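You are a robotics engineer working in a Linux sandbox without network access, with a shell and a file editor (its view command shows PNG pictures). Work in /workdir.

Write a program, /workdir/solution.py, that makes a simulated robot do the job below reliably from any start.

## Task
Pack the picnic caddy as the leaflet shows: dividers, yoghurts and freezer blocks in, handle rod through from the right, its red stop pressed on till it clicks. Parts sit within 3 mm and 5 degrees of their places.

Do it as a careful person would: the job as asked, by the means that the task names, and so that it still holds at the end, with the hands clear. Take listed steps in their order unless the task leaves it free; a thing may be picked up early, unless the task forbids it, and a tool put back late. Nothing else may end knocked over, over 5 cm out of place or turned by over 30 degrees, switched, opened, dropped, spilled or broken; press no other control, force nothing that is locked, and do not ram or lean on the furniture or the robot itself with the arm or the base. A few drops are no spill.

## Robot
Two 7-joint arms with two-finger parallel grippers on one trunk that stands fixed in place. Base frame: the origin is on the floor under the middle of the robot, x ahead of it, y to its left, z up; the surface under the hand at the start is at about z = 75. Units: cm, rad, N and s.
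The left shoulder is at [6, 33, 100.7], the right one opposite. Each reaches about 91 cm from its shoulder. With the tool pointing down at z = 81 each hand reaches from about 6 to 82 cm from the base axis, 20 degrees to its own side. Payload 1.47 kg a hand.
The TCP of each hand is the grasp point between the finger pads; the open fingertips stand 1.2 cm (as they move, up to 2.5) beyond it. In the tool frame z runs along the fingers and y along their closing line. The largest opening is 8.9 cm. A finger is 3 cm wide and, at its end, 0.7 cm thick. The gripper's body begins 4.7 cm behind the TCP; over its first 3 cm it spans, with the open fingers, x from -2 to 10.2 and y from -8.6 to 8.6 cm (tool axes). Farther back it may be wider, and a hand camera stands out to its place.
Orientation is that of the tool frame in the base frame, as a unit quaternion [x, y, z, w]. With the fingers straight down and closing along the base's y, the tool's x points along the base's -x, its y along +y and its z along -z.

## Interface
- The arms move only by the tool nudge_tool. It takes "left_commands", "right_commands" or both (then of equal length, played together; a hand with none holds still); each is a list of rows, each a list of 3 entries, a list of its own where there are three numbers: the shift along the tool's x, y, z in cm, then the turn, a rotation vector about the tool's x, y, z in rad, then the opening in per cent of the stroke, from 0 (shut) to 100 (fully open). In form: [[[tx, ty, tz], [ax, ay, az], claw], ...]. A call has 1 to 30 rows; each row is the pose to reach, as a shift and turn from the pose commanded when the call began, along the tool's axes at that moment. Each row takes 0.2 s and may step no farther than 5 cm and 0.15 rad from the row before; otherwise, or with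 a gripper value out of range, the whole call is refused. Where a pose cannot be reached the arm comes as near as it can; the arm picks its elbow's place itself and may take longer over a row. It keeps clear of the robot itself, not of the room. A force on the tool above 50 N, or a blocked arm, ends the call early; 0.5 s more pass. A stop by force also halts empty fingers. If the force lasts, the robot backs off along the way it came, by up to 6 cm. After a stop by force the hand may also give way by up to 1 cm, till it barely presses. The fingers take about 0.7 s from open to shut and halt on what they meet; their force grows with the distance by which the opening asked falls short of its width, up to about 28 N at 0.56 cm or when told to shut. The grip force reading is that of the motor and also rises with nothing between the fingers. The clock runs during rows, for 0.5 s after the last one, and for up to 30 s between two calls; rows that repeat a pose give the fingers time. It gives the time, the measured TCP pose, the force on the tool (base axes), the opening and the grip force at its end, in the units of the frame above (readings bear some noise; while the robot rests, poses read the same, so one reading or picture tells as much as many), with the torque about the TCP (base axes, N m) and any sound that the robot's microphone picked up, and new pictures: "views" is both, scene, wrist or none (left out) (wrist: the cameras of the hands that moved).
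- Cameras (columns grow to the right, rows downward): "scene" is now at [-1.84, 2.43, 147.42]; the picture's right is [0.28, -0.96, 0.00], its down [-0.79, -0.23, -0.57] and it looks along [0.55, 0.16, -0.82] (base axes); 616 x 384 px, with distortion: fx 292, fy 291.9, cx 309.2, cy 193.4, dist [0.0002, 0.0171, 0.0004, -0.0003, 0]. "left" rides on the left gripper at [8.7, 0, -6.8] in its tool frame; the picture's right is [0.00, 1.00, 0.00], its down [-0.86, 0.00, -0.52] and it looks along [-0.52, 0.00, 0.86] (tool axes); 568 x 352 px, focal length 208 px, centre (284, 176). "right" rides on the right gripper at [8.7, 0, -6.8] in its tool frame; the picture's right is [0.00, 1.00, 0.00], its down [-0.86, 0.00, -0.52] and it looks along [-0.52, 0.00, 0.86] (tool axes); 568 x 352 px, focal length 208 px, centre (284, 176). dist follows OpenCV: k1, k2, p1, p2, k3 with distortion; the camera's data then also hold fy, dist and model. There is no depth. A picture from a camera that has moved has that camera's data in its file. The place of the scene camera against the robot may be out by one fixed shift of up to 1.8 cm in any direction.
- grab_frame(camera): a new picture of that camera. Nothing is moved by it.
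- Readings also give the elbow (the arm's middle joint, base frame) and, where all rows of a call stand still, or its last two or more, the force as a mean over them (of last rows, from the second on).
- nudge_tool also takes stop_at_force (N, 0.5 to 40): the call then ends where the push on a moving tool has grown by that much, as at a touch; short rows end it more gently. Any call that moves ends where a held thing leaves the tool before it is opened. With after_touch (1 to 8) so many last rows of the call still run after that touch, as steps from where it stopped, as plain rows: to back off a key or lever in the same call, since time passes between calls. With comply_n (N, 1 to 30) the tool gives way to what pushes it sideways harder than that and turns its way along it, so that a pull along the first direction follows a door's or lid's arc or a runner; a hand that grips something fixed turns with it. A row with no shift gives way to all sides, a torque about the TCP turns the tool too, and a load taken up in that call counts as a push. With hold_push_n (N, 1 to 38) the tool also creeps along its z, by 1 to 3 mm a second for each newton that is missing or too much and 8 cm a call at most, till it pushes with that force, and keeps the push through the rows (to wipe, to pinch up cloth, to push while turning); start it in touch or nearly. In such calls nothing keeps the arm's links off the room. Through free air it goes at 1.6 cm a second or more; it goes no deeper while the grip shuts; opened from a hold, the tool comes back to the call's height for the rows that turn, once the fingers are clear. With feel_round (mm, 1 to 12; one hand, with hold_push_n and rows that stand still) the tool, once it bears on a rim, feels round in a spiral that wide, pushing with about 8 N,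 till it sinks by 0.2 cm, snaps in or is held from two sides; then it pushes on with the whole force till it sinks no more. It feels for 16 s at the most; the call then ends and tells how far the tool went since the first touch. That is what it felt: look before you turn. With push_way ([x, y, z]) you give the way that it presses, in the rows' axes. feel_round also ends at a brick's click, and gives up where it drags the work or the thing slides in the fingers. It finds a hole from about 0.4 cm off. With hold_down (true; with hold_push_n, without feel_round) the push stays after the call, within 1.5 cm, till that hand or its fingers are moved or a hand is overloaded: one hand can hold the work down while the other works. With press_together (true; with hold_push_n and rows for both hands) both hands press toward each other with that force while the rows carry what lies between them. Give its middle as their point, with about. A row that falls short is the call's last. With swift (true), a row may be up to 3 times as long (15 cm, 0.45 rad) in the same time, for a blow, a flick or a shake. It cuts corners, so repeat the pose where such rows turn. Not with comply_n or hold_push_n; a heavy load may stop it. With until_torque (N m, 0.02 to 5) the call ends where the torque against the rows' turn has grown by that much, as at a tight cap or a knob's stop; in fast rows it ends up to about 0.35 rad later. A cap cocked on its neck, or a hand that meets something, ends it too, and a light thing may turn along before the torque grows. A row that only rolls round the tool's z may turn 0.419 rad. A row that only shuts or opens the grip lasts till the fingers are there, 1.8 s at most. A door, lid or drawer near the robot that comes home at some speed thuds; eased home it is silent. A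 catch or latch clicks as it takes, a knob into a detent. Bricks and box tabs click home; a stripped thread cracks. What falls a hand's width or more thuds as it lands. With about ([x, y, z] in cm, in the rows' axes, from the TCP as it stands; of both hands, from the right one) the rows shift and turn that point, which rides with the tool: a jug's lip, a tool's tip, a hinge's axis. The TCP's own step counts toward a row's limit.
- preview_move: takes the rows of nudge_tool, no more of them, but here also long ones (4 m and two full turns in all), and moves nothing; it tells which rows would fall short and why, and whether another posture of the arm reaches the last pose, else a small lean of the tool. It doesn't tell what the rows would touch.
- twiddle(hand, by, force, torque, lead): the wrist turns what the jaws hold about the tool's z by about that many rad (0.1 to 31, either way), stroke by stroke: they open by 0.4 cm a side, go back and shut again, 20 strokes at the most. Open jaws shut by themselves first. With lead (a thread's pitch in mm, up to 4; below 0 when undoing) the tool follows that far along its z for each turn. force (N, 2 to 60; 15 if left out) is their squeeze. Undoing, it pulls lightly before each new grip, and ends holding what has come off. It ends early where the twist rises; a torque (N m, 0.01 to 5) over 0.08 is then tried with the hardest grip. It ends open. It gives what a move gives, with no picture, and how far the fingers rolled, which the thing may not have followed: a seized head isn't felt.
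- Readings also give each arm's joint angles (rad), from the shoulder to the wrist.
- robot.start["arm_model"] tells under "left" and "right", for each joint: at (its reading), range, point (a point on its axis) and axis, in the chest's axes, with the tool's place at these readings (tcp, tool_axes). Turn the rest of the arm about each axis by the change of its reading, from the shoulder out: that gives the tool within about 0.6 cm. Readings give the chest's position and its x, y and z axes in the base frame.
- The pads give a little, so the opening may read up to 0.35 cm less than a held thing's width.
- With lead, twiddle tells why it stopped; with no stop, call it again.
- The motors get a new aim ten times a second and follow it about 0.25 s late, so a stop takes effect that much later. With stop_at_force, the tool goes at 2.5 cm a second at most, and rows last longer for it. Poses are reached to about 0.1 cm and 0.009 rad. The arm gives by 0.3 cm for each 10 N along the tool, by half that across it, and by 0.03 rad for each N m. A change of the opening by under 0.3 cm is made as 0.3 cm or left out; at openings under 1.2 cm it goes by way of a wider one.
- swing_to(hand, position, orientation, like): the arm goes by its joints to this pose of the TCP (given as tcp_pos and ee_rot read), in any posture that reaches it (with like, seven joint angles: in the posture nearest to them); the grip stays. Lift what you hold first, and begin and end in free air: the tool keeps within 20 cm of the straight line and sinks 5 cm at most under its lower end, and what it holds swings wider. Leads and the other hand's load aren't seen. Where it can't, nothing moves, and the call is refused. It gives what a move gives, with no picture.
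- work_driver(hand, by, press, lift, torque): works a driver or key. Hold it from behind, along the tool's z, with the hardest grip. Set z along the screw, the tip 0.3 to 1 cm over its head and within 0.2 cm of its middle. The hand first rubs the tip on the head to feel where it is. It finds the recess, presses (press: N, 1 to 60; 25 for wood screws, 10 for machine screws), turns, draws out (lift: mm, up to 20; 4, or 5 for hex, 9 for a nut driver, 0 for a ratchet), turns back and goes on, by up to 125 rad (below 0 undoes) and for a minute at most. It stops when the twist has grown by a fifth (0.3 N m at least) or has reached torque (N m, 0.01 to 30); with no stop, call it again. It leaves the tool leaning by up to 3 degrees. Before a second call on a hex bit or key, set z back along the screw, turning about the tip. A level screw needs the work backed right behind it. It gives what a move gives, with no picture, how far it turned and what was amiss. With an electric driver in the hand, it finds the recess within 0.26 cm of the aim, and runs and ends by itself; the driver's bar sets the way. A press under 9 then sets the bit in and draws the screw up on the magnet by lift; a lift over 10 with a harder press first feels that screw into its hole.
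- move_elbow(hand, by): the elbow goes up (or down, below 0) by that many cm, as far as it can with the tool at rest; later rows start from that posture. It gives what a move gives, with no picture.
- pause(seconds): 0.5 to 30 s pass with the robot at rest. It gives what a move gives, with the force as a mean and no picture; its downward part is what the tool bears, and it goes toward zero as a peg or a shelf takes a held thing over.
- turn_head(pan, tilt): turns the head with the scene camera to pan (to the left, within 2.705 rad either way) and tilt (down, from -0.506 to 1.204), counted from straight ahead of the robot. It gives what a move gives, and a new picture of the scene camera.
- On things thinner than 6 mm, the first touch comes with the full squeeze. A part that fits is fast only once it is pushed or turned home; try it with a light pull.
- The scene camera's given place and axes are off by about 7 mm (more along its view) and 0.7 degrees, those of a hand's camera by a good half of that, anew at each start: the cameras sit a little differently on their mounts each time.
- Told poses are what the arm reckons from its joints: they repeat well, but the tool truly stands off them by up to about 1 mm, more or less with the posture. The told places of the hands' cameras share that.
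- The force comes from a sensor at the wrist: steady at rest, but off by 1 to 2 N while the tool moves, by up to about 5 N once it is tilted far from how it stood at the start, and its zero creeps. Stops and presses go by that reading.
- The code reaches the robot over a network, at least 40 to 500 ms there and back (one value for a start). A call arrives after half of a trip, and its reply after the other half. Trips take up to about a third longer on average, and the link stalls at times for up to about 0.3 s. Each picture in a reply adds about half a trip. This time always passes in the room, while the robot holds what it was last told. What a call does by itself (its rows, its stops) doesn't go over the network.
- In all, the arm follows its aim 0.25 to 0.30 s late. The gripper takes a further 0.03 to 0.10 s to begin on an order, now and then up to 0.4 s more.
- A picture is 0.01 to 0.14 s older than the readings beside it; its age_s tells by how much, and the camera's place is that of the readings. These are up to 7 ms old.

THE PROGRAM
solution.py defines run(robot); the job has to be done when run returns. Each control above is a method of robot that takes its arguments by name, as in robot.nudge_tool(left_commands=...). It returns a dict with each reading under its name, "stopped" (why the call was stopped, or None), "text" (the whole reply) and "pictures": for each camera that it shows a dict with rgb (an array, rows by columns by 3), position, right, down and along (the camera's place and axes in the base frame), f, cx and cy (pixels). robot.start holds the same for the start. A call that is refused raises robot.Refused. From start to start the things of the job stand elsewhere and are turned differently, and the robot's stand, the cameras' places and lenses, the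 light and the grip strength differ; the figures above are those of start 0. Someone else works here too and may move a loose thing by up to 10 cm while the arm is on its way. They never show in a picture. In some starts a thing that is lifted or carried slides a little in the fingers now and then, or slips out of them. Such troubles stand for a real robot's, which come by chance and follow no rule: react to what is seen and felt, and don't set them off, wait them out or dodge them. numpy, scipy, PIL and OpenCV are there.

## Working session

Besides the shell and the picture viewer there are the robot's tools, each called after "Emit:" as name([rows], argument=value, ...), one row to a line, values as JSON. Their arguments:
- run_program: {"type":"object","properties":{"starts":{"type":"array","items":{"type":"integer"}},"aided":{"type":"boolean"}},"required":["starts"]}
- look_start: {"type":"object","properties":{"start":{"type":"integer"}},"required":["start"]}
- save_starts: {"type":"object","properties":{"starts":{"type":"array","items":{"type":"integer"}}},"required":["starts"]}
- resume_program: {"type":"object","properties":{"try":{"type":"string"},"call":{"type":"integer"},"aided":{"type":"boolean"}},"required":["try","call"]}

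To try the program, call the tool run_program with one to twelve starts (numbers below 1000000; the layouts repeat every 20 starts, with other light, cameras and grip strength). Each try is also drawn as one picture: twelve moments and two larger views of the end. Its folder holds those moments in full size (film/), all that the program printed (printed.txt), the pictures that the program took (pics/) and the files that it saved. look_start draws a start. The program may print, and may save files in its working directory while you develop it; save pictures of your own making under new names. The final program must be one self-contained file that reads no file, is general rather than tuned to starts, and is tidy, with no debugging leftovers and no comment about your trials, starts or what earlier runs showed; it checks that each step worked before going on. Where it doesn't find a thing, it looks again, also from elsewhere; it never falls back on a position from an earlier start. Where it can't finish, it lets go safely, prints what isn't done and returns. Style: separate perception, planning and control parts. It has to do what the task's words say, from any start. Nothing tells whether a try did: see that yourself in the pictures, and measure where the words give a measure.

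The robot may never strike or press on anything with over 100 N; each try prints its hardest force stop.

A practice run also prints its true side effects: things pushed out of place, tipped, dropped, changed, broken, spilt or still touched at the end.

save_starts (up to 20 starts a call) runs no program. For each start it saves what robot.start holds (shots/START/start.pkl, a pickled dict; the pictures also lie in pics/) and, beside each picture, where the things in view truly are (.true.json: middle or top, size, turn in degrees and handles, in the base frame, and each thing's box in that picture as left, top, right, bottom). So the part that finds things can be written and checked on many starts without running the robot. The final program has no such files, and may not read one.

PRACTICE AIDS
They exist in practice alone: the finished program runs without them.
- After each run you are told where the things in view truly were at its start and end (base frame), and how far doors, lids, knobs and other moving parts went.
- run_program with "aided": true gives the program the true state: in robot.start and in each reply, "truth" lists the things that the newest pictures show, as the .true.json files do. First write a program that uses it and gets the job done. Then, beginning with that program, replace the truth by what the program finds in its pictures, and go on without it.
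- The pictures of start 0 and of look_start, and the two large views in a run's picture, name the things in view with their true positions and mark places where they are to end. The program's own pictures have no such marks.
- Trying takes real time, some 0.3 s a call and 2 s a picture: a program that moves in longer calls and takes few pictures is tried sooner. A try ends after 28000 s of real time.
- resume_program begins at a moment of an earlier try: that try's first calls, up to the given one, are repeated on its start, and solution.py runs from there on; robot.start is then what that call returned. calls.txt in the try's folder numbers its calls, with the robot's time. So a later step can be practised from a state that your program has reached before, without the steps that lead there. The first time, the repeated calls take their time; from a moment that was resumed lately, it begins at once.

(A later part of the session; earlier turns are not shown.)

```bash
cd /workdir && sed -n 420,460p src/h_job.py && cat src/f_arms.py src/g_pilot.py
```

```text
                way = 0.0
                break
            way += 0.15
        pilot.advance_both(-way - 1.2)
        if not pilot.clicked:
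            raise Trouble('it did not click')

    def finish(self):
        """Put down whatever is still held, and take the hands away."""
        for action, hand in product((self.put_back, self.drop_off, self.withdraw), HANDS):
            succeeds('clear up', partial(action, hand))

    def put_back(self, hand):
        pilot, part = self.pilot, self.table.held_by(hand)
        if part and pilot.holds(hand) and not self.threaded(part):
            pilot.put_down(part, part.origin)

    def drop_off(self, hand):
        """Lower what could not be put back till something bears it, and let go."""
        pilot, part = self.pilot, self.table.held_by(hand)
        if part:
            if pilot.holds(hand):
                pilot.feel(hand, moved(pilot.tools[hand], (TABLE_TOP - pilot.tools[hand][2, 3]) * Z), 4, 0.3)
            pilot.let_go(part)

    def withdraw(self, hand):
        if self.table.caddy and not self.table.held_by(hand):
            self.pilot.park(hand)


def run(robot):
    undone = Job(robot).do()
    print('Not done: ' + '; '.join(undone) if undone else 'The caddy is packed.')


# ======================================================================================
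# Control: the arms
# ======================================================================================

class Arms:
    """Moves the hands to poses in the base frame and keeps the latest readings."""

    def __init__(self, robot):
        self.robot, self.state = robot, robot.start
        self.asked = self.openings
        self.clicked = False

    @property
    def tools(self):
        return {hand: pose(self.state[f'{hand}_tcp_pos'], Rotation.from_quat(self.state[f'{hand}_ee_rot']).as_matrix())
                for hand in HANDS}

    @property
    def openings(self):
        return {hand: float(self.state[f'{hand}_opening']) for hand in HANDS}

    @property
    def elbows(self):
        return {hand: np.array(self.state[f'{hand}_elbow'], float) for hand in HANDS}

    def note(self, reply):
        self.state = reply
        self.clicked |= any(word in str(reply.get('heard')) for word in ('snap', 'click'))
        return reply['stopped']

    def rows(self, hand, steps):
        claw = float(np.clip(100 * self.asked[hand] / FULL_OPENING, 0, 100))
        return {f'{hand}_commands': [[step[:3, 3].tolist(), rotvec(step).tolist(), claw] for step in steps]}

    def send(self, hand, steps, **options):
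        """One call, with poses relative to the commanded one; tells why it was stopped, if so."""
        return self.note(self.robot.nudge_tool(**self.rows(hand, steps), **options))

    def advance_both(self, way):
        """Shift both hands by this much along their own x axes, away from their cameras."""
        steps = [shift(x=-part) for part in np.linspace(0, way, 4 + int(abs(way) / 0.3))[1:]]
        return self.note(self.robot.nudge_tool(**self.rows('left', steps), **self.rows('right', steps)))

    def follow(self, hand, poses, **options):
        origin = self.tools[hand]
        poses = line(origin, poses[0], 4.5)[:-1] + poses
        while poses:
            count = 1
            while count < min(30, len(poses)) and gap(origin, poses[count])[1] < 165:
                count += 1
            stopped = self.send(hand, [inverse(origin) @ frame for frame in poses[:count]], **options)
            if stopped:
                return stopped
            origin, poses = poses[count - 1], poses[count:]
        return None

    def go(self, hand, goal, step=2.0):
        """Move in a straight line through free air."""
        self.arrive(hand, goal, self.follow(hand, line(self.tools[hand], goal, step) + [goal]))

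    def land(self, hand, goal):
        """Go down to a pose, ready to stop at anything that has been put in the way."""
        if np.greater(gap(self.tools[hand], goal), (0.3, 1)).any():
            self.arrive(hand, goal, self.follow(hand, line(self.tools[hand], goal, 1.0) + [goal], stop_at_force=10))

    def arrive(self, hand, goal, stopped, slack=1):
        distance, angle = gap(self.tools[hand], goal)
        if stopped or distance > slack or angle > 4 * slack:
            raise Trouble(f'the {hand} hand fell short by {distance:.1f} cm ({stopped or "out of reach"})')

    def feel(self, hand, goal, force, step=0.15):
        """Move in a straight line till the push has grown by the force; tells whether it did."""
        held = self.holds(hand)
        stopped = self.follow(hand, line(self.tools[hand], goal, step), stop_at_force=force)
        if held and not self.holds(hand) or stopped and 'force' not in stopped:
            raise Trouble(f'the {hand} hand was stopped ({stopped})')
        return bool(stopped)

    def holds(self, hand):
        return self.openings[hand] - self.asked[hand] > 0.12

    def grip(self, hand, opening):
        """Ask for an opening; gives the one that the fingers came to."""
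        self.asked[hand] = opening
        self.send(hand, [np.eye(4)] * 2)
        return self.openings[hand]

    def force(self, hand):
        return np.array(self.state[f'{hand}_wrist_force'], float)

    def turning(self, hand, goal):
        """Roughly the change of yaw toward a pose that keeps the last joint within its range."""
        return SIDES[hand] * (posture(hand, goal)[2] - np.degrees(self.state[f'{hand}_joint angles'][6]))

    def limbs(self, hand):
        return limbs(hand, self.tools[hand], self.openings[hand], self.elbows[hand])

    def raise_elbow(self, hand):
        """The elbow strays as the hand moves and turns; bring it back on top, away from the room."""
        wanted, elbow = posture(hand, self.tools[hand])[1], self.elbows[hand]
        if np.linalg.norm(elbow - wanted) > 10 and elbow[2] < wanted[2] - 1:
            self.note(self.robot.move_elbow(hand=hand, by=float(wanted[2] - elbow[2] + 1)))

    def wound_up(self, hand):
        """Whether the shoulder has turned nearly to its end, as it may when the elbow passes over it."""
        return abs(self.state[f'{hand}_joint angles'][0]) > (2.8 if self.holds(hand) else 2.3)

    def unwind(self, hand):
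        """Turn the shoulder back, with the hand in open air."""
        position, orientation, angles = (self.state[f'{hand}_{key}'] for key in ('tcp_pos', 'ee_rot', 'joint angles'))
        like = [-float(np.radians(bearing(hand, position))), 0.0, 0.0, *angles[3:]]
        self.note(self.robot.swing_to(hand=hand, position=position, orientation=orientation, like=like))

    def travel(self, hand, poses):
        """Follow a long path through free air, minding the elbow on the way."""
        while poses:
            start = self.tools[hand]
            count = next((i for i, frame in enumerate(poses[:-6]) if gap(start, frame)[1] > 95), len(poses))
            self.arrive(hand, poses[count - 1], self.follow(hand, poses[:count]), 3)
            self.raise_elbow(hand)
            poses = poses[count:]


# ======================================================================================
# Control: moving over the table, looking and handling
# ======================================================================================

class Pilot(Arms):
    """Moves the hands and what they hold over the table, and keeps the table's state up to date."""

    def __init__(self, robot, table):
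        super().__init__(robot)
        self.table = table

    def view(self, camera, pictures):
        return View(camera, pictures[camera], self.table.mounts[camera], self.tools, self.openings, self.elbows)

    def look(self, *cameras):
        return [self.view(camera, self.robot.grab_frame(camera=camera)['pictures']) for camera in cameras]

    def glance(self, pan):
        """Turn the head, and look down at the table."""
        self.note(self.robot.turn_head(pan=pan, tilt=0.96))
        return self.look('scene')

    def extent(self, hand):
        return extent(hand, self.tools, self.openings[hand], self.table.bodies)

    def above(self, hand, goal):
        """The lowest pose over a goal that is clear of everything."""
        return Skyline(self.table.obstacles()).over(goal, self.extent(hand))

    def rise(self, hand):
        goal = self.above(hand, self.tools[hand])
        if gap(goal, self.tools[hand])[0] > 0.3:
            self.go(hand, goal)

    def nearness(self, hand, tool):
        """The cost of a pose for how little room it leaves the other arm."""
        return max(0.0, 5 - gap_between(limbs(hand, tool, self.openings[hand]), self.limbs(OTHER[hand]))) / 3

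    def crowded(self, hand, poses):
        """Whether a path would bring the arm, or what it holds, too near the other arm."""
        part, others, frames = self.table.held_by(hand), self.limbs(OTHER[hand]), [self.tools[hand], *poses]
        series = [[gap_between(limbs(hand, frame, self.openings[hand]), others) for frame in frames]]
        if part:
            series.append([gap_between(as_balls(apply(frame @ part.pose, part.shape.skeleton)), others)
                           for frame in frames])
        return any(min(gaps) < min(0.5, gaps[0] - 0.3) for gaps in series)

    def route(self, hand, goal):
        """The straightest path to a spot over a pose that keeps clear of the other arm, if there is any.

        If the arm reaches high enough, it also clears a caddy that has been moved since it was last seen.
        """
        table, start, points = self.table, self.tools[hand], self.extent(hand)
        away = unit(((start + goal) / 2 - self.tools[OTHER[hand]])[:3, 3] * [1, 1, 0])
        for leeway in ([Body('leeway', table.caddy.pose)], []):
            skyline = Skyline(table.obstacles() + leeway)
            top = skyline.over(goal, points)
            for bulge in (0, 5, 10) if table.held_by(OTHER[hand]) else (0,):
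                poses = flight(start, top, self.turning(hand, goal), points, skyline, bulge * away)
                reached = not leeway or max(stretch(hand, frame) for frame in poses) < LONGEST_STRETCH
                if reached and not self.crowded(hand, poses + line(top, goal, 3)):
                    return poses
            if reached:
                break
        return None

    def cross(self, hand, goal, make_way):
        """Go to a spot over a pose; the other hand makes way if it is free."""
        poses = self.route(hand, goal)
        for aside in (0, 9, 18):
            if not poses and make_way and not self.table.held_by(OTHER[hand]):
                self.park(OTHER[hand], aside, False)
                poses = self.route(hand, goal)
        if not poses:
            raise Trouble('the arms are in each other\'s way')
        self.travel(hand, poses)
        self.check_hold(hand)

    def fly(self, hand, goal, make_way=True):
        """Go to a pose over the top of everything."""
        if self.wound_up(hand):
            self.cross(hand, parking_pose(self.table, hand, 0), make_way)
            self.unwind(hand)
        self.cross(hand, goal, make_way)
        self.land(hand, goal)
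        self.check_hold(hand)

    def park(self, hand, aside=0, make_way=True):
        """Bring a hand up and out to its own side, or by so much farther."""
        goal = parking_pose(self.table, hand, aside)
        if ((goal - self.tools[hand])[:3, 3] * [-(aside > 0), SIDES[hand], 1]).max() > 3:
            self.fly(hand, goal, make_way)

    def watch(self, hand, eye, target):
        """Bring a hand's camera to an eye point and aim it at a target, both in the caddy's frame."""
        options = [(cost + effort(hand, tool, 0) + self.nearness(hand, tool), tool)
                   for cost, tool in outlooks(*apply(self.table.caddy.pose, [eye, target]))]
        tool = cheapest(options, lambda tool: 0 if self.route(hand, tool) else 0.5)[1]
        if gap(self.tools[hand], tool)[0] > 1.5:
            self.fly(hand, tool)

    def circle(self, hand, first, last, variation=0):
        """Four views in four directions, from over a line of spots; variations look from higher up and askew."""
        stations = list(zip((50, 140, 230, 310), (12, 0, 12, 0), np.linspace(first, last, 4)))
        views = []
        for roll, pitch, (x, y, _) in stations[::1 if self.state[f'{hand}_joint angles'][6] < 0 else -1]:
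            spot = (max(x, 42), y, TABLE_TOP + 24 + 6 * (variation % 2))
            yaw = bearing(hand, spot) + SIDES[hand] * (roll + 15 * (variation % 3) * np.sign(180 - roll))
            self.fly(hand, self.above(hand, within_reach(hand, pointing(spot, yaw, pitch))))
            views += self.look(hand)
        return views

    def check_hold(self, hand):
        part = self.table.held_by(hand)
        if part and not self.holds(hand):
            raise Trouble(f'the {part.kind} slipped out of the {hand} hand')

    def squeeze(self, hand, kind, expected):
        """Grip a part, a yoghurt no harder than it needs; tells whether it is there with about that width."""
        for opening in (expected - np.array([0.33, 0.63, 0.93]) if 'yoghurt' in kind else [0]):
            if self.grip(hand, opening) - opening > 0.17:
                return -0.6 < self.openings[hand] - expected < 0.4
        return False

    def close_on(self, way, out):
        """With the hand open before a part: go round it, from the given side, and grip it.

        Where the fingertips have to go low, they feel for the floor first.
        """
        hand, part, grip, opening = way
        goal, expected = part.at(self.tools) @ grip, width(part.kind, grip)
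        self.go(hand, moved(goal, (overreach(way, self.tools, out) + 0.7) * out))
        growth = fingertip(expected) - fingertip(opening)
        low = apply(goal, fingertip(expected) * Z)[2] < floor_under(goal, self.table.trays) + 0.25
        if self.feel(hand, moved(goal, -(growth + 0.5) * low * out), *((4, 0.1) if low else (7, 0.4))):
            if (self.tools[hand] - goal)[:3, 3] @ out > 0.35:
                raise Trouble(f'the fingers met something on their way to the {part.kind}')
            self.go(hand, moved(self.tools[hand], (growth + 0.08) * out))
        if not self.squeeze(hand, part.kind, expected):
            self.grip(hand, opening)
            raise Trouble(f'the {part.kind} is not between the fingers')
        frame = inverse(self.tools[hand]) @ part.at(self.tools)
        part.pose, part.carrier = moved(frame, -(frame @ grip)[1, 3] * Y), hand

    def pick(self, way, lift=2.5):
        hand, part, grip, opening = way
        out = upward(part.at() @ grip)
        self.rise(hand)
        self.grip(hand, opening)
        self.fly(hand, moved(part.at() @ grip, (overreach(way, self.tools, out) + 1.8) * out))
        self.table.track(self.look(hand), *filter(None, [part.carrier, part]))
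        part.origin = part.at()
        try:
            self.close_on(way, out)
        except Trouble:
            part.doubts += 1
            self.table.failed_grips.append(part.origin @ grip)
            raise
        self.go(hand, moved(self.tools[hand], lift * Z), 0.8)
        self.check_hold(hand)

    def take_over(self, part, hand, grip, distance=1.3):
        """Take a part that the other hand holds, after a look from a distance; that hand lets go and draws back."""
        giver, way = part.carrier, Way(hand, part, grip, width(part.kind, grip) + 1.9)
        goal = part.at(self.tools) @ grip
        self.grip(hand, way.opening)
        self.fly(hand, goal @ shift(z=-overreach(way, self.tools, -goal[:3, 2]) - distance))
        self.table.track(self.look(*HANDS), part)
        self.close_on(way, -goal[:3, 2])
        self.grip(giver, self.openings[giver] + 1.9)
        self.go(giver, self.tools[giver] @ shift(z=-4 if part.kind == 'rod' else -6))

    def let_go(self, part, opening=None, away=None):
        hand, grip = part.carrier, inverse(part.pose)
        way = Way(hand, part, grip, opening or release_opening(part.kind, grip))
        self.table.rest(part, part.at(self.tools))
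        self.grip(hand, way.opening)
        self.go(hand, moved(self.tools[hand], (overreach(way, self.tools, Z) + 1.8) * Z if away is None else away), 1.0)

    def holding(self, part, place):
        """The tool pose that has a held part at a pose in the caddy's frame."""
        return self.table.caddy.pose @ place @ inverse(part.pose)

    def located(self, part):
        return inverse(self.table.caddy.pose) @ part.at(self.tools)

    def align(self, part, place, across, tolerance, tries):
        """Bring a held part to a pose in the caddy's frame by eye, minding two of the caddy's axes."""
        corners = box(*zip(part.shape.low, part.shape.high))
        self.raise_elbow(part.carrier)
        for _ in range(tries):
            self.table.track(self.look(*HANDS), self.table.caddy, part)
            error = np.abs(apply(self.located(part), corners) - apply(place, corners))
            if error[:, across].max() < tolerance and error.max() < 0.3:
                return
            self.go(part.carrier, self.holding(part, place), 1.0)

    def set_down(self, part, frame):
        """Lower a held part onto whatever bears it at a pose in the base frame."""
        hand, goal = part.carrier, frame @ inverse(part.pose)
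        self.go(hand, moved(goal, (self.tools[hand][2, 3] - goal[2, 3]) * Z), 1.0)
        early = self.tools[hand][2, 3] > goal[2, 3] + 1.3 and self.feel(hand, moved(goal, 1.0 * Z), 5, 0.5)
        if not early:
            self.feel(hand, moved(goal, -1.0 * Z), 4, 0.12)
        if self.tools[hand][2, 3] - goal[2, 3] > 2.0:
            raise Trouble(f'the {part.kind} met something on its way down')
        part.pose = inverse(self.tools[hand]) @ frame

    def put_down(self, part, frame):
        """Carry a held part to a pose; one that is in doubt may have swung down in the fingers, and goes high."""
        hand, sag = part.carrier, 0.0
        if part.doubts:
            sag = 0.8 * np.abs(apply(part.pose, part.shape.skeleton)[:, 0]).max()
            self.go(hand, raised(hand, self.tools[hand], sag))
        self.fly(hand, raised(hand, self.above(hand, frame @ inverse(part.pose)), sag))
        self.set_down(part, frame)
        self.let_go(part)
```

```bash
cd /workdir && cat src/e_plan.py src/e_ways.py
```

```text
# ======================================================================================
# Planning: reach, clearance and paths
# ======================================================================================

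SHOULDERS = {'left': np.array([6, 33, 100.7]), 'right': np.array([6, -33, 100.7])}
SIDES = {'left': 1, 'right': -1}
OTHER = {'left': 'right', 'right': 'left'}
UPPER_ARM, FOREARM, FOREARM_BEND, WRIST_OFFSET, WRIST_LENGTH = 29.8, 35.1, 0.222, 7.6, 24.7
EASY_STRETCH, LONGEST_STRETCH = 58.0, 63.3
TABLE_HALF_LENGTH = 62
TOOL_DOWN = pose(matrix=np.diag([-1.0, 1, -1]))


def pointing(position, yaw, pitch=0.0):
    """A tool pose that points down; its camera looks toward yaw, raised by pitch."""
    return shift(*position) @ turn(Z, yaw) @ turn(Y, -pitch) @ TOOL_DOWN


def lean_and_yaw(tool):
    lean = unit(np.cross(-Z, tool[:3, 2])) * np.radians(angle_between(-Z, tool[:3, 2]))
    return lean, yaw_of(rotation(-lean) @ (tool @ TOOL_DOWN)[:3, :3])


def posture(hand, tool):
    """The wrist, the elbow and the last joint's angle, with the elbow on top."""
    along, shoulder = tool[:3, 2], SHOULDERS[hand]
    wrist = flange = tool[:3, 3] - WRIST_LENGTH * along - shoulder
    for _ in range(4):
        span, normal = np.linalg.norm(wrist), unit(np.cross(Z, wrist))
        cosine = (span ** 2 + FOREARM ** 2 - UPPER_ARM ** 2) / (2 * span * FOREARM)
        from_elbow = rotation(normal * np.arccos(np.clip(cosine, -1, 1))) @ unit(wrist)
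        hinge = np.cross(rotation(normal * FOREARM_BEND) @ from_elbow, along)
        hinge = unit(np.sign(hinge @ normal) * hinge + 0.3 * (normal - (normal @ along) * along))
        wrist = flange - WRIST_OFFSET * np.cross(along, hinge)
    roll = SIDES[hand] * np.degrees(np.arctan2(hinge @ tool[:3, 0], -hinge @ tool[:3, 1]))
    return shoulder + wrist, shoulder + wrist - FOREARM * from_elbow, float(roll)


def stretch(hand, tool):
    return float(np.linalg.norm(posture(hand, tool)[0] - SHOULDERS[hand]))


def strain(hand, tool):
    """0 where the arm holds this pose with ease, 1 at the limit of what it should be asked."""
    wrist, _, roll = posture(hand, tool)
    span, overhang = np.linalg.norm(wrist - SHOULDERS[hand]), np.linalg.norm((wrist - SHOULDERS[hand])[:2])
    return max(0.0, (span - EASY_STRETCH) / (LONGEST_STRETCH - EASY_STRETCH), (26 - span) / 10, (14 - overhang) / 10,
               (abs(roll) - 125) / 35)


def bearing(hand, spot):
    return float(np.degrees(np.arctan2(*(np.asarray(spot) - SHOULDERS[hand])[1::-1])))


def nearer_hand(spot):
    return min(HANDS, key=lambda hand: np.linalg.norm(spot - SHOULDERS[hand]))


def within_reach(hand, tool):
    """The pose, drawn in toward the shoulder as far as the arm needs."""
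    inward = unit((SHOULDERS[hand] - tool[:3, 3]) * [1, 1, 0])
    options = [moved(tool, way * inward) for way in range(0, 40, 2)]
    return next((option for option in options if strain(hand, option) < 0.75), tool)


def raised(hand, tool, most):
    """The pose, raised by as much as the arm reaches, up to a limit."""
    options = [moved(tool, rise * Z) for rise in np.arange(most, 0, -2)]
    return next((option for option in options if stretch(hand, option) < LONGEST_STRETCH - 1.5), tool)


def parking_pose(table, hand, aside):
    """A pose over a hand's own side; where the table ends, it goes back toward the robot instead."""
    x, y, _ = table.trays[HANDS.index(hand)].pose[:3, 3]
    spot = np.array([np.clip(x, 40, 48), SIDES[hand] * max(abs(y) + 8, 35 + aside), TABLE_TOP + 29])
    beyond = max(0.0, abs(apply(inverse(table.frame), spot)[0]) - TABLE_HALF_LENGTH)
    spot -= [min(beyond, 10), SIDES[hand] * beyond, 0]
    return pointing(spot, bearing(hand, spot) + SIDES[hand] * 120)


def limbs(hand, tool, opening, elbow=None):
    """Balls, as rows of x, y, z and radius, that enclose a gripper and its forearm."""
    wrist, planned_elbow, _ = posture(hand, tool)
    elbow = planned_elbow if elbow is None else elbow
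    balls = [(8.5, 0, -7.7, 2.9), (4.5, 0, -10, 2), (-1, 0, -10, 5), (0, 0, -17, 5), (0, 0, -WRIST_LENGTH, 5.5)]
    for side in (-1, 1):
        balls += [(0, side * (opening / 2 + 0.3), 0.5, 2.2), (0, side * (2.6 + 0.33 * opening), -5.5, 3.2)]
    balls = np.array(balls)
    balls[:, :3] = apply(tool, balls[:, :3])
    return np.vstack([balls, np.c_[np.linspace(wrist, elbow, 6), np.full(6, 6.0)]])


def as_balls(points):
    return np.c_[points, np.zeros(len(points))]


def gap_between(balls, others):
    distances = np.linalg.norm(balls[:, None, :3] - others[:, :3], axis=2)
    return float((distances - balls[:, 3:] - others[:, 3]).min())


def extent(hand, tools, opening, bodies):
    """Points in the tool frame of a gripper and of whatever it holds."""
    held = [apply(inverse(tools[hand]) @ body.at(tools), body.shape.skeleton)
            for body in bodies if holder(body) == hand]
    return np.vstack([gripper_shape(round(opening, 1)).skeleton, *held])


def separation(a, b, relative, limit):
    """The gap between two shapes, counted up to a limit; relative is the first one's pose in the other's frame."""
    least = limit
    for shape, other, transform in ((a, b, relative), (b, a, inverse(relative))):
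        points = apply(transform, shape.skeleton)
        points = points[((points > other.low - limit) & (points < other.high + limit)).all(1)]
        if len(points):
            least = min(least, float(other.depth(points).min()))
    return least


def clearance(shape, frame, obstacles, limit=1.5):
    """The gap between a shape at a pose and some resting bodies, counted up to a limit."""
    return min(separation(shape, body.shape, inverse(body.at()) @ frame, limit) for body in obstacles)


def upward(tool):
    """The most nearly upward direction in which the pads can slide off what lies between them."""
    return unit(Z - tool[2, 1] * tool[:3, 1])


def room_for(tool, opening, obstacles):
    """The gripper's least gap from the obstacles and the table, on its way down to a pose."""
    shape = gripper_shape(round(opening, 1))
    above_table = apply(tool, shape.skeleton)[:, 2].min() - TABLE_TOP
    gaps = [clearance(shape, moved(tool, rise * upward(tool)), obstacles) for rise in (0, 1.5, 3.5, 6)]
    return min(above_table, *gaps)


class Skyline:
    """The height that a hand and its load have to keep over each spot of the table."""

    CELL, CORNER, SIZE = 0.5, np.array([-20.0, -110.0]), (280, 440)
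    SIDEWAYS, ABOVE = 2.0, 1.8
    LEAST = TABLE_TOP + 10.3  # a yoghurt may have been put anywhere

    def __init__(self, obstacles):
        solids = [apply(body.at(), corners) for body in obstacles for corners in body.shape.corners]
        heights = np.zeros(self.SIZE, 'f4')
        for corners in sorted(solids, key=lambda corners: corners[:, 2].max()):
            outline = cv2.convexHull(self.cells(corners)[:, ::-1].astype(np.int32))
            cv2.fillConvexPoly(heights, outline, float(corners[:, 2].max()))
        width = 2 * round(self.SIDEWAYS / self.CELL) + 1
        disc = cv2.getStructuringElement(cv2.MORPH_ELLIPSE, (width, width))
        self.heights = np.maximum(cv2.dilate(heights, disc), self.LEAST) + self.ABOVE

    def cells(self, points):
        cells = np.round((np.asarray(points)[..., :2] - self.CORNER) / self.CELL).astype(int)
        return np.clip(cells, 0, np.array(self.SIZE) - 1)

    def over(self, frame, points):
        """A frame, raised by as much as some points in it need to be clear."""
        points = apply(frame, points)
        return moved(frame, max(0.0, (self.heights[tuple(self.cells(points).T)] - points[:, 2]).max()) * Z)


def line(start, goal, step, turning=None):
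    """Poses from one to another; turning is roughly the change of yaw, if it isn't the least."""
    (lean0, yaw0), (lean1, yaw1) = lean_and_yaw(start), lean_and_yaw(goal)
    sweep = wrap(yaw1 - yaw0) if turning is None else turning + wrap(yaw1 - yaw0 - turning)
    way = goal[:3, 3] - start[:3, 3]
    count = max(np.linalg.norm(way) / step, (np.radians(abs(sweep)) + np.linalg.norm(lean1 - lean0)) / 0.135)
    return [pose(start[:3, 3] + t * way, rotation(lean0 + t * (lean1 - lean0))) @ turn(Z, yaw0 + t * sweep) @ TOOL_DOWN
            for t in np.linspace(0, 1, max(1, int(np.ceil(count))) + 1)[1:]]


def flight(start, goal, turning, points, skyline, bulge, step=4.0):
    """Poses from start to goal: straight up, across above the skyline, and straight down.

    The way across is bent by the bulge.
    """
    across = [start] + line(start, goal, 2.0, turning)
    across = [moved(frame, bulge * np.sin(phase)) for frame, phase in zip(across, np.linspace(0, np.pi, len(across)))]
    heights = np.array([skyline.over(frame, points)[2, 3] for frame in across])
    for _ in heights:
        heights[1:-1] = np.maximum(heights[1:-1], np.maximum(heights[2:], heights[:-2]) - 2.0)
    heights = np.minimum(np.maximum.accumulate(heights), np.maximum.accumulate(heights[::-1])[::-1])
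    across = [moved(frame, (height - frame[2, 3]) * Z) for frame, height in zip(across, heights)]
    corners = [across[0], across[0], *across[1:], across[-1], goal]
    poses = [start]
    for corner in corners:
        poses += line(poses[-1], corner, step)
    return thinned(poses, step)


def thinned(poses, step):
    """Drop poses that the rows can skip; a repeated pose stays, as a rest at a corner."""
    result = [poses[0]]
    for here, after in zip(poses[1:], poses[2:]):
        distance, angle = gap(result[-1], after)
        if distance > step + 0.2 or angle > 7.8 or min(gap(here, after)[0], gap(here, result[-1])[0]) < 1e-6:
            result.append(here)
    return result[1:] + [poses[-1]]


def outlooks(eye, target):
    """Tool poses, each with a cost, whose camera sits near the eye and has the target below the fingers."""
    ahead = np.array([-np.sin(0.42), 0, np.cos(0.42)])
    for swing, scale, rise in product((0, 12, -12, 30, -30), (1, 1.25, 0.8), (0, 5)):
        sight = apply(turn(Z, swing), target - eye) * scale - rise * Z
        for twist in (0, 20, -20, 40, -40, 60, -60):
            tool = pointing((0, 0, 0), np.degrees(np.arctan2(sight[1], sight[0])) + twist,
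                            angle_between(-Z, sight) - np.degrees(0.42))
            aim = tool[:3, :3] @ ahead
            tool = turn(unit(np.cross(aim, sight)), max(0.0, angle_between(aim, sight) - 15)) @ tool
            cost = abs(twist) / 100 + abs(swing) / 60 + abs(scale - 1) + rise / 25
            yield cost, moved(tool, target - sight - apply(tool, CAMERA_PLACE))


# ======================================================================================
# Planning: grips
# ======================================================================================

Way = namedtuple('Way', 'hand part grip opening')
TOO_HARD = 10.0
LEAST_OPENING = 1.25
SLANTS = (-12, 12, -24, 24)


def spins(kind):
    """The turns about its upright that leave a part the same."""
    return range(0, 360, 180 if 'divider' in kind else 90 if kind == 'freezer block' else 10)


def all_round(kind, options):
    return [(cost, turn(Z, yaw) @ grip) for cost, grip in options for yaw in spins(kind)]


def top_grips(kind, pitches):
    """Tool poses in the frame of a divider, yoghurt or block that take it by its top, as it goes in.

    Each has a cost, which is higher where it is shallow, off the middle or slanted.
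    """
    if 'divider' in kind:
        heights = (0, -0.7), (0.6, 0.5)
        offsets = [(0, 0), (1, -2.2), (1, 2.2)] if 'short' in kind else [(0, -2.84), (0, 2.84)]
    elif kind == 'freezer block':
        heights, offsets = ((0, 1.0), (0.6, 2.0), (0.9, 2.7)), [(0, 0)]
    else:
        heights, offsets = ((0, 1.8), (0.4, 2.6), (0.9, 3.5)), [(0, 0), (0.2, -0.6), (0.2, 0.6)]
    back = shift(z=1 - fingertip(WIDTHS[kind]))
    grips = [(shallow + aside + abs(pitch) / 30, pointing((offset, 0, height + 1), 0, pitch) @ back)
             for pitch, (shallow, height), (aside, offset) in product(pitches, heights, offsets)]
    if kind == 'freezer block' and 0 in pitches:
        grips.append((3.0, pointing((0, 0, CAP_FOOT + 0.2 + fingertip(CAP_WIDTH)), 0)))
    return grips


def side_grips(kind):
    """Grips, with their costs, on a divider, yoghurt or block that leave its top free for the other hand."""
    if 'divider' in kind:
        stations = list(zip((0, 0.4, 0.6, 0.7), (3.9, 2.0, 1.0, 0) if 'short' in kind else (2.84, 8.5, 6.0, 0)))
        depths = (0, 1.2), (0.4, 0.6), (1.6, 0.15)
        tilts = [(tilt, DIVIDER_HEIGHT / 2 * np.sin(np.radians(abs(tilt)))) for tilt in range(-36, 37, 12)]
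        frames = [(shallow + aside + abs(tilt) / 25, shift(side * x) @ turn(X, 90 + tilt) @ shift(z=-depth - dip))
                  for (aside, x), side, (tilt, dip), (shallow, depth) in product(stations, (-1, 1), tilts, depths)]
        frames += [(1, shift(side * (SHAPES[kind].high[0] - inset), 0, 1.2) @ turn(Y, side * 50) @ shift(z=-0.8))
                   for side, inset in product((-1, 1), (0.6, 1.5))]
    else:
        frames = [(shallow + abs(z + 0.8) / 3 + abs(pitch - 90) / 100, shift(z=z) @ turn(Y, pitch) @ shift(z=-depth))
                  for z, pitch, (shallow, depth) in product((-0.8, -2.2, 1.0), (90, 115, 140), ((0, 1.5), (0.5, 0.7)))]
    frames = [(cost + 1, frame @ TOOL_DOWN @ turn(Z, roll)) for cost, frame in frames for roll in (0, 180)]
    return [(cost, frame @ shift(z=-fingertip(width(kind, frame)))) for cost, frame in frames]


def rod_grip(hand, along, depth=1.2, pitch=0):
    fingertips = turn(Y, -90) @ pointing((along, 0, 0), 180 * (hand == 'right'), pitch)
    return fingertips @ shift(z=depth - fingertip(WIDTHS['rod']))


def rod_grips(hand, stations):
    """Grips on the rod at stations along it, the first of them the best; the wrist may lean to its own side."""
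    return [(0.3 * index + cost, rod_grip(hand, along, depth, pitch)) for index, along in enumerate(stations)
            for cost, depth, pitch in ((0, 1.2, 0), (0.8, 0.55, 0), (0.5, 0.8, 16))]


def stop_grips():
    """Grips that leave the stop's open end free: slanted for one that stands, square for one that lies."""
    square = pointing((fingertip(WIDTHS['stop']) - 0.85, 0, 0.9), 0, -90)
    return all_round('stop', [(0, pointing((0.74, 0, 2.4), 0, -45)), (1, square)])


def any_grips(kind):
    """For each hand, the grips that will do to lift a part."""
    if kind == 'rod':
        return {hand: rod_grips(hand, (0.5, -3, 4)) for hand in HANDS}
    grips = stop_grips() if kind == 'stop' else all_round(kind, top_grips(kind, (0, -24, 24)) + side_grips(kind))
    return dict.fromkeys(HANDS, grips)


def width(kind, grip):
    """How wide a part is between the pads; a divider may be taken across its edges, and a block by its cap."""
    if 'divider' in kind and abs(grip[2, 1]) > 0.5:
        return np.abs(grip[1:3, 1]) @ (DIVIDER_THICKNESS, DIVIDER_HEIGHT)
    by_the_cap = kind == 'freezer block' and apply(grip, fingertip(CAP_WIDTH) * Z)[2] > CAP_FOOT
    return CAP_WIDTH if by_the_cap else WIDTHS[kind]


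def release_opening(kind, grip):
    return max(LEAST_OPENING, width(kind, grip) + 0.45)


def overreach(way, tools, out):
    """How far the fingers of a grip lie beyond the part's near side, seen from a direction."""
    pads = apply(way.grip, np.vstack(gripper_corners(way.opening)[:2]))
    points = way.part.shape.skeleton
    points = points[np.abs(apply(inverse(way.grip), points)[:, 0]) < 4]
    out = out @ way.part.at(tools)[:3, :3]
    return float((points @ out).max() - (pads @ out).min())


def effort(hand, tool, rise):
    """The cost of reaching a pose and the one that far above it; the other arm's side costs extra."""
    most = max(strain(hand, tool), strain(hand, moved(tool, rise * Z)))
    return most + TOO_HARD * (most > 1) + max(0.0, -SIDES[hand] * tool[1, 3] - 10) / 40


def tightness(room):
    return 2 * max(0.0, 0.6 - room) + 4 * (room < 0) + 6 * (room < -0.3) + 2 * TOO_HARD * (room < -0.6)


def approach(table, part, grip):
    """The cost of the room round a grip, and the opening to come down with.

    Nothing else may get between the fingers, and a grip that has failed costs more.
    """
    tool, shut, options = part.at() @ grip, width(part.kind, grip), []
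    for cost, margin in ((0, 1.7), (0.3, 1.0), (0.6, 0.6)):
        opening = max(LEAST_OPENING, shut + margin)
        options.append((cost + tightness(room_for(tool, opening, table.obstacles(part))), opening))
        if options[-1][0] < cost + 0.3:
            break
    cost, opening = min(options)
    others = [other for other in table.obstacles(part) if other in table.parts and other.carrier is None]
    trapped = others and clearance(gripper_shape(round(shut, 1)), tool, others) < -0.1
    tried = sum(gap(tool, failed)[0] < 1.2 and np.abs((tool * failed)[:3, :3].sum(0)).min() > 0.97
                for failed in table.failed_grips)
    return cost + 2 * TOO_HARD * bool(trapped) + 1.5 * tried, opening


def delivery_effort(table, hand, end):
    """The cost of reaching a pose at the caddy; it is best seen with the camera over the caddy's middle."""
    outward = (end - table.caddy.pose)[:3, 3] * [1, 1, 0]
    by_a_gable = abs(outward @ table.caddy.pose[:3, 0]) > 7
    return effort(hand, end, 17 if by_a_gable else 12) + 0.1 * (1 + unit(outward) @ end[:3, 0])


def plan_pick(table, parts, targets, pitches=(0,)):
    """The cost of the best way to take one of the parts to one of the target poses, and that way."""
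    kind, options = parts[0].kind, []
    for hand in HANDS:
        for cost, grip in all_round(kind, top_grips(kind, pitches)):
            picks = sorted((effort(hand, part.at() @ grip, 10), index) for index, part in enumerate(parts))
            options += [(cost + delivery_effort(table, hand, target @ grip), picks, hand, grip, target)
                        for target in targets]
    least, best = np.inf, None
    for cost, picks, hand, grip, target in sorted(options, key=lambda option: option[0] + option[1][0][0]):
        if cost + picks[0][0] >= least:
            break
        cost += tightness(room_for(target @ grip, release_opening(kind, grip), table.obstacles(*parts)))
        for pick, index in picks:
            if cost + pick < least:
                more, opening = approach(table, parts[index], grip)
                if cost + pick + more < least:
                    least, best = cost + pick + more, Way(hand, parts[index], grip, opening)
    if least > 1.6 and pitches == (0,):
        return min((least, best), plan_pick(table, parts, targets, SLANTS), key=lambda option: option[0])
    return least, best


def cheapest(options, surcharge):
    """The least total of some (cost, option) pairs, and that option; a surcharge is worked out only as needed."""
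    least, best = np.inf, None
    for cost, option in sorted(options, key=lambda pair: pair[0])[:400]:
        if cost >= least:
            break
        total = cost + surcharge(option)
        if total < least:
            least, best = total, option
    return least, best


def plan_lift(table, parts, choices):
    """The cost of the best way to take up one of the parts however it lies, and that way.

    choices maps each hand to the grips that it may use.
    """
    options = []
    for part, hand in product(parts, choices):
        for cost, grip in choices[hand]:
            tool = part.at() @ grip
            if tool[2, 2] < -0.6:
                slant = abs(tool[2, 0]) * (part.kind != 'stop') + 3 * abs(tool[2, 1])
                options.append((cost + slant + effort(hand, tool, 12), (hand, part, grip)))
    cost, best = cheapest(options, lambda option: approach(table, *option[1:])[0])
    return cost, best and Way(*best, approach(table, *best[1:])[1])


def plan_fetch(table, parts, place):
    """The cost of the best way to take up one of the parts for a place in the caddy, and that way.

    Parts that have strayed into the caddy go first, and fallen ones last, when there is more room round them.
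    """
    def rank(part):
        return part.carrier is None, part.at()[2, 2] < 0.97, floor_under(part.at(), table.trays)

    kind, plans = parts[0].kind, []
    for level in sorted(set(map(rank, parts))):
        group = [part for part in parts if rank(part) == level]
        if not level[1]:
            targets = [table.caddy.pose @ place @ turn(Z, yaw) for yaw in ((0, 180) if 'divider' in kind else (0,))]
            plans.append(plan_pick(table, group, targets))
        if level[1] or 'divider' in kind and plans[-1][0] > 5:
            plans.append(plan_lift(table, group, any_grips(kind)))
        if plans[-1][0] < 5:
            break
    return min(plans, key=lambda plan: plan[0])


def plan_clearing(table, part):
    """The cost of the best way to lift one of a part's close neighbours, the nearest first, and that way."""
    plans = [(np.inf, None)]
    for other in table.parts:
        room = np.inf if other is part or other.carrier else clearance(part.shape, part.at(), [other], 2.5)
        if room < 2.5:
            cost, way = plan_lift(table, [other], any_grips(other.kind))
            plans.append((cost + 2 * room, way))
    return min(plans, key=lambda plan: plan[0])


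def plan_delivery(table, hand, part, place, grip):
    """The cost of putting a part in its place with a grip, and that place, turned to suit the hand.

    A yoghurt or block is turned only if need be.
    """
    opening, obstacles = release_opening(part.kind, grip), table.obstacles(part)
    places = [(0.7 * (yaw > 0 and 'divider' not in part.kind), place @ turn(Z, yaw)) for yaw in spins(part.kind)]
    options = [(cost + delivery_effort(table, hand, table.caddy.pose @ place @ grip), place) for cost, place in places]
    return cheapest(options, lambda place: tightness(room_for(table.caddy.pose @ place @ grip, opening, obstacles)))


def meeting_point(table):
    """Where the hands pass things to each other: over the caddy, or nearer the robot's middle."""
    y = table.caddy.pose[1, 3]
    return apply(table.caddy.pose, (2 + y - np.clip(y, -15, 15), -4, 20))


def plan_handover(table, part, place):
    """For a part that is held by its side: the cost, the pose to hold it out in, and the other hand's grip on its top.

    The hands lean apart equally, each to its own side.
    """
    giver, taker, held = part.carrier, OTHER[part.carrier], inverse(part.pose)
    giving, taking = round(width(part.kind, held) + 1.9, 1), round(WIDTHS[part.kind] + 1.9, 1)

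    def meeting(grip):
        up, side = unit(-grip[:3, 2] - held[:3, 2]), SIDES[giver] * unit(grip[:3, 2] - held[:3, 2])
        attitude = pose(matrix=np.array([np.cross(side, up), side, up]))
        frames = {swing: shift(*meeting_point(table)) @ turn(Z, swing) @ attitude for swing in (0, -25, 25, -50, 50)}
        return min(((abs(swing) / 100 + effort(giver, frame @ held, 4) + effort(taker, frame @ grip, 4), frame)
                    for swing, frame in frames.items()), key=lambda option: option[0])

    def surcharge(grip):
        room = min(separation(gripper_shape(taking), gripper_shape(giving), part.pose @ grip @ shift(z=-back), 1.5)
                   for back in (0, 2, 4))
        cost, frame = meeting(grip)
        arms = gap_between(limbs(giver, frame @ held, giving), limbs(taker, frame @ grip @ shift(z=-6.5), taking))
        return cost + tightness(room - 0.4) + tightness(arms - 1)

    options = [(cost + plan_delivery(table, taker, part, place, grip)[0], grip)
               for cost, grip in top_grips(part.kind, (0, *SLANTS))]
    cost, grip = cheapest(all_round(part.kind, options), surcharge)
    return cost, meeting(grip)[1], grip


def plan_setting_aside(table, part):
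    """The cost and the pose of the best free spot for a held part, as it stood or lay, that both hands reach.

    A spot on the right tray, or far from the table's edge, is better.
    """
    hand, held, span = part.carrier, inverse(part.pose), table.half_gap - 4
    spots = [(0.3 - y / 8, table.frame @ shift(x, y)) for y in (-8, -5, -2, 2) for x in np.linspace(-span, span, 7)]
    spots += [(0, table.trays[1].pose @ shift(x, y, TRAY_FLOOR)) for x in (-11.4, -7.6, -3.8) for y in (-4.6, 0, 4.6)]
    attitude = at_rest(part.shape, turn(Z, -yaw_of(part.origin)) @ pose(matrix=part.origin))
    options = []
    for (cost, spot), yaw in product(spots, range(0, 360, 90)):
        frame = spot @ turn(Z, yaw) @ attitude
        onward = pointing(frame[:3, 3] + 4 * Z, bearing(OTHER[hand], frame[:3, 3]) + 180)
        cost += 0.5 * (yaw > 0) + effort(hand, frame @ held, 10) + effort(OTHER[hand], onward, 10) * stands(part.origin)
        options.append((cost, frame))
    obstacles = table.obstacles()
    others = obstacles[2:] if part.kind in dict(ITEMS) and stands(part.origin) else obstacles
    return cheapest(options, lambda frame: tightness(clearance(part.shape, frame, others, 3.0) - 2.0)
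                    + tightness(room_for(frame @ held, release_opening(part.kind, held), obstacles) + 0.5))


def probing(kind):
    """Slight changes of a divider's aim, the least first: along it, and across it at either end."""
    def size(offset):
        along, a, b = offset
        return 1.2 * abs(along) + max(abs(a), abs(b)) + abs(a - b) / 2

    offsets = sorted(product((0, -0.07, 0.07), repeat=3), key=size)
    return [flat(along, (a + b) / 2, 0, np.degrees((b - a) / (2 * SHAPES[kind].high[0]))) for along, a, b in offsets]


def square_place(table):
    """Where the caddy is best worked on: label to the robot, clear of the trays, and near where it is."""
    here = (inverse(table.frame) @ table.caddy.pose)[:2, 3]
    slack = max(0.0, table.half_gap - CADDY_HALF_LENGTH - 2.5)
    way = np.array([np.clip(here[0], -slack, slack), here[1] - 3.5 * (here[1] > 7)]) - here
    return table.frame @ shift(*(here + way * min(1, 4.3 / max(np.linalg.norm(way), 1e-6))))


def stands_square(table):
    here = inverse(table.frame) @ table.caddy.pose
    return abs(yaw_of(here)) < 6 and here[1, 3] < 11.5 and abs(here[0, 3]) < table.half_gap - CADDY_HALF_LENGTH


def plan_turn(table, goal, lift):
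    """The best way to carry the caddy by a wall to a pose, and its poses on the way."""
    caddy, obstacles = table.caddy, table.obstacles(table.caddy, *table.trays)
    here, there = (inverse(table.frame) @ frame for frame in (caddy.pose, goal))
    least = wrap(yaw_of(there) - yaw_of(here))
    options = []
    for sweep in (least, least - np.sign(least) * 360):
        pivot = np.array([0, min(there[1, 3], 6.0)]) if abs(sweep) > 25 else there[:2, 3]
        stations = np.vstack([np.linspace([*here[:2, 3], 0], [*pivot, 0], 5),
                              np.linspace([*pivot, 0], [*pivot, sweep], 2 + int(abs(sweep) / 5)),
                              np.linspace([*pivot, sweep], [*there[:2, 3], sweep], 5)])
        poses = [table.frame @ flat(x, y, lift, yaw_of(here) + yaw) for x, y, yaw in stations]
        cost = abs(sweep) / 360 + tightness(min(clearance(caddy.shape, frame, obstacles) for frame in poses[::2]))
        for hand in HANDS:
            for wall in (FRONT, BACK):
                for yaw in (0, 180):
                    grip = pointing((0, wall * (CADDY_HALF_WIDTH - WIDTHS['caddy'] / 2), WALL_TOP - 0.3), yaw)
                    reach = max(effort(hand, frame @ grip, 12) for frame in poses[::2])
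                    options.append((cost + reach + 3 * bool(table.held_by(hand)), Way(hand, caddy, grip, 3.0), poses))
    return min(options, key=lambda option: option[0])
```

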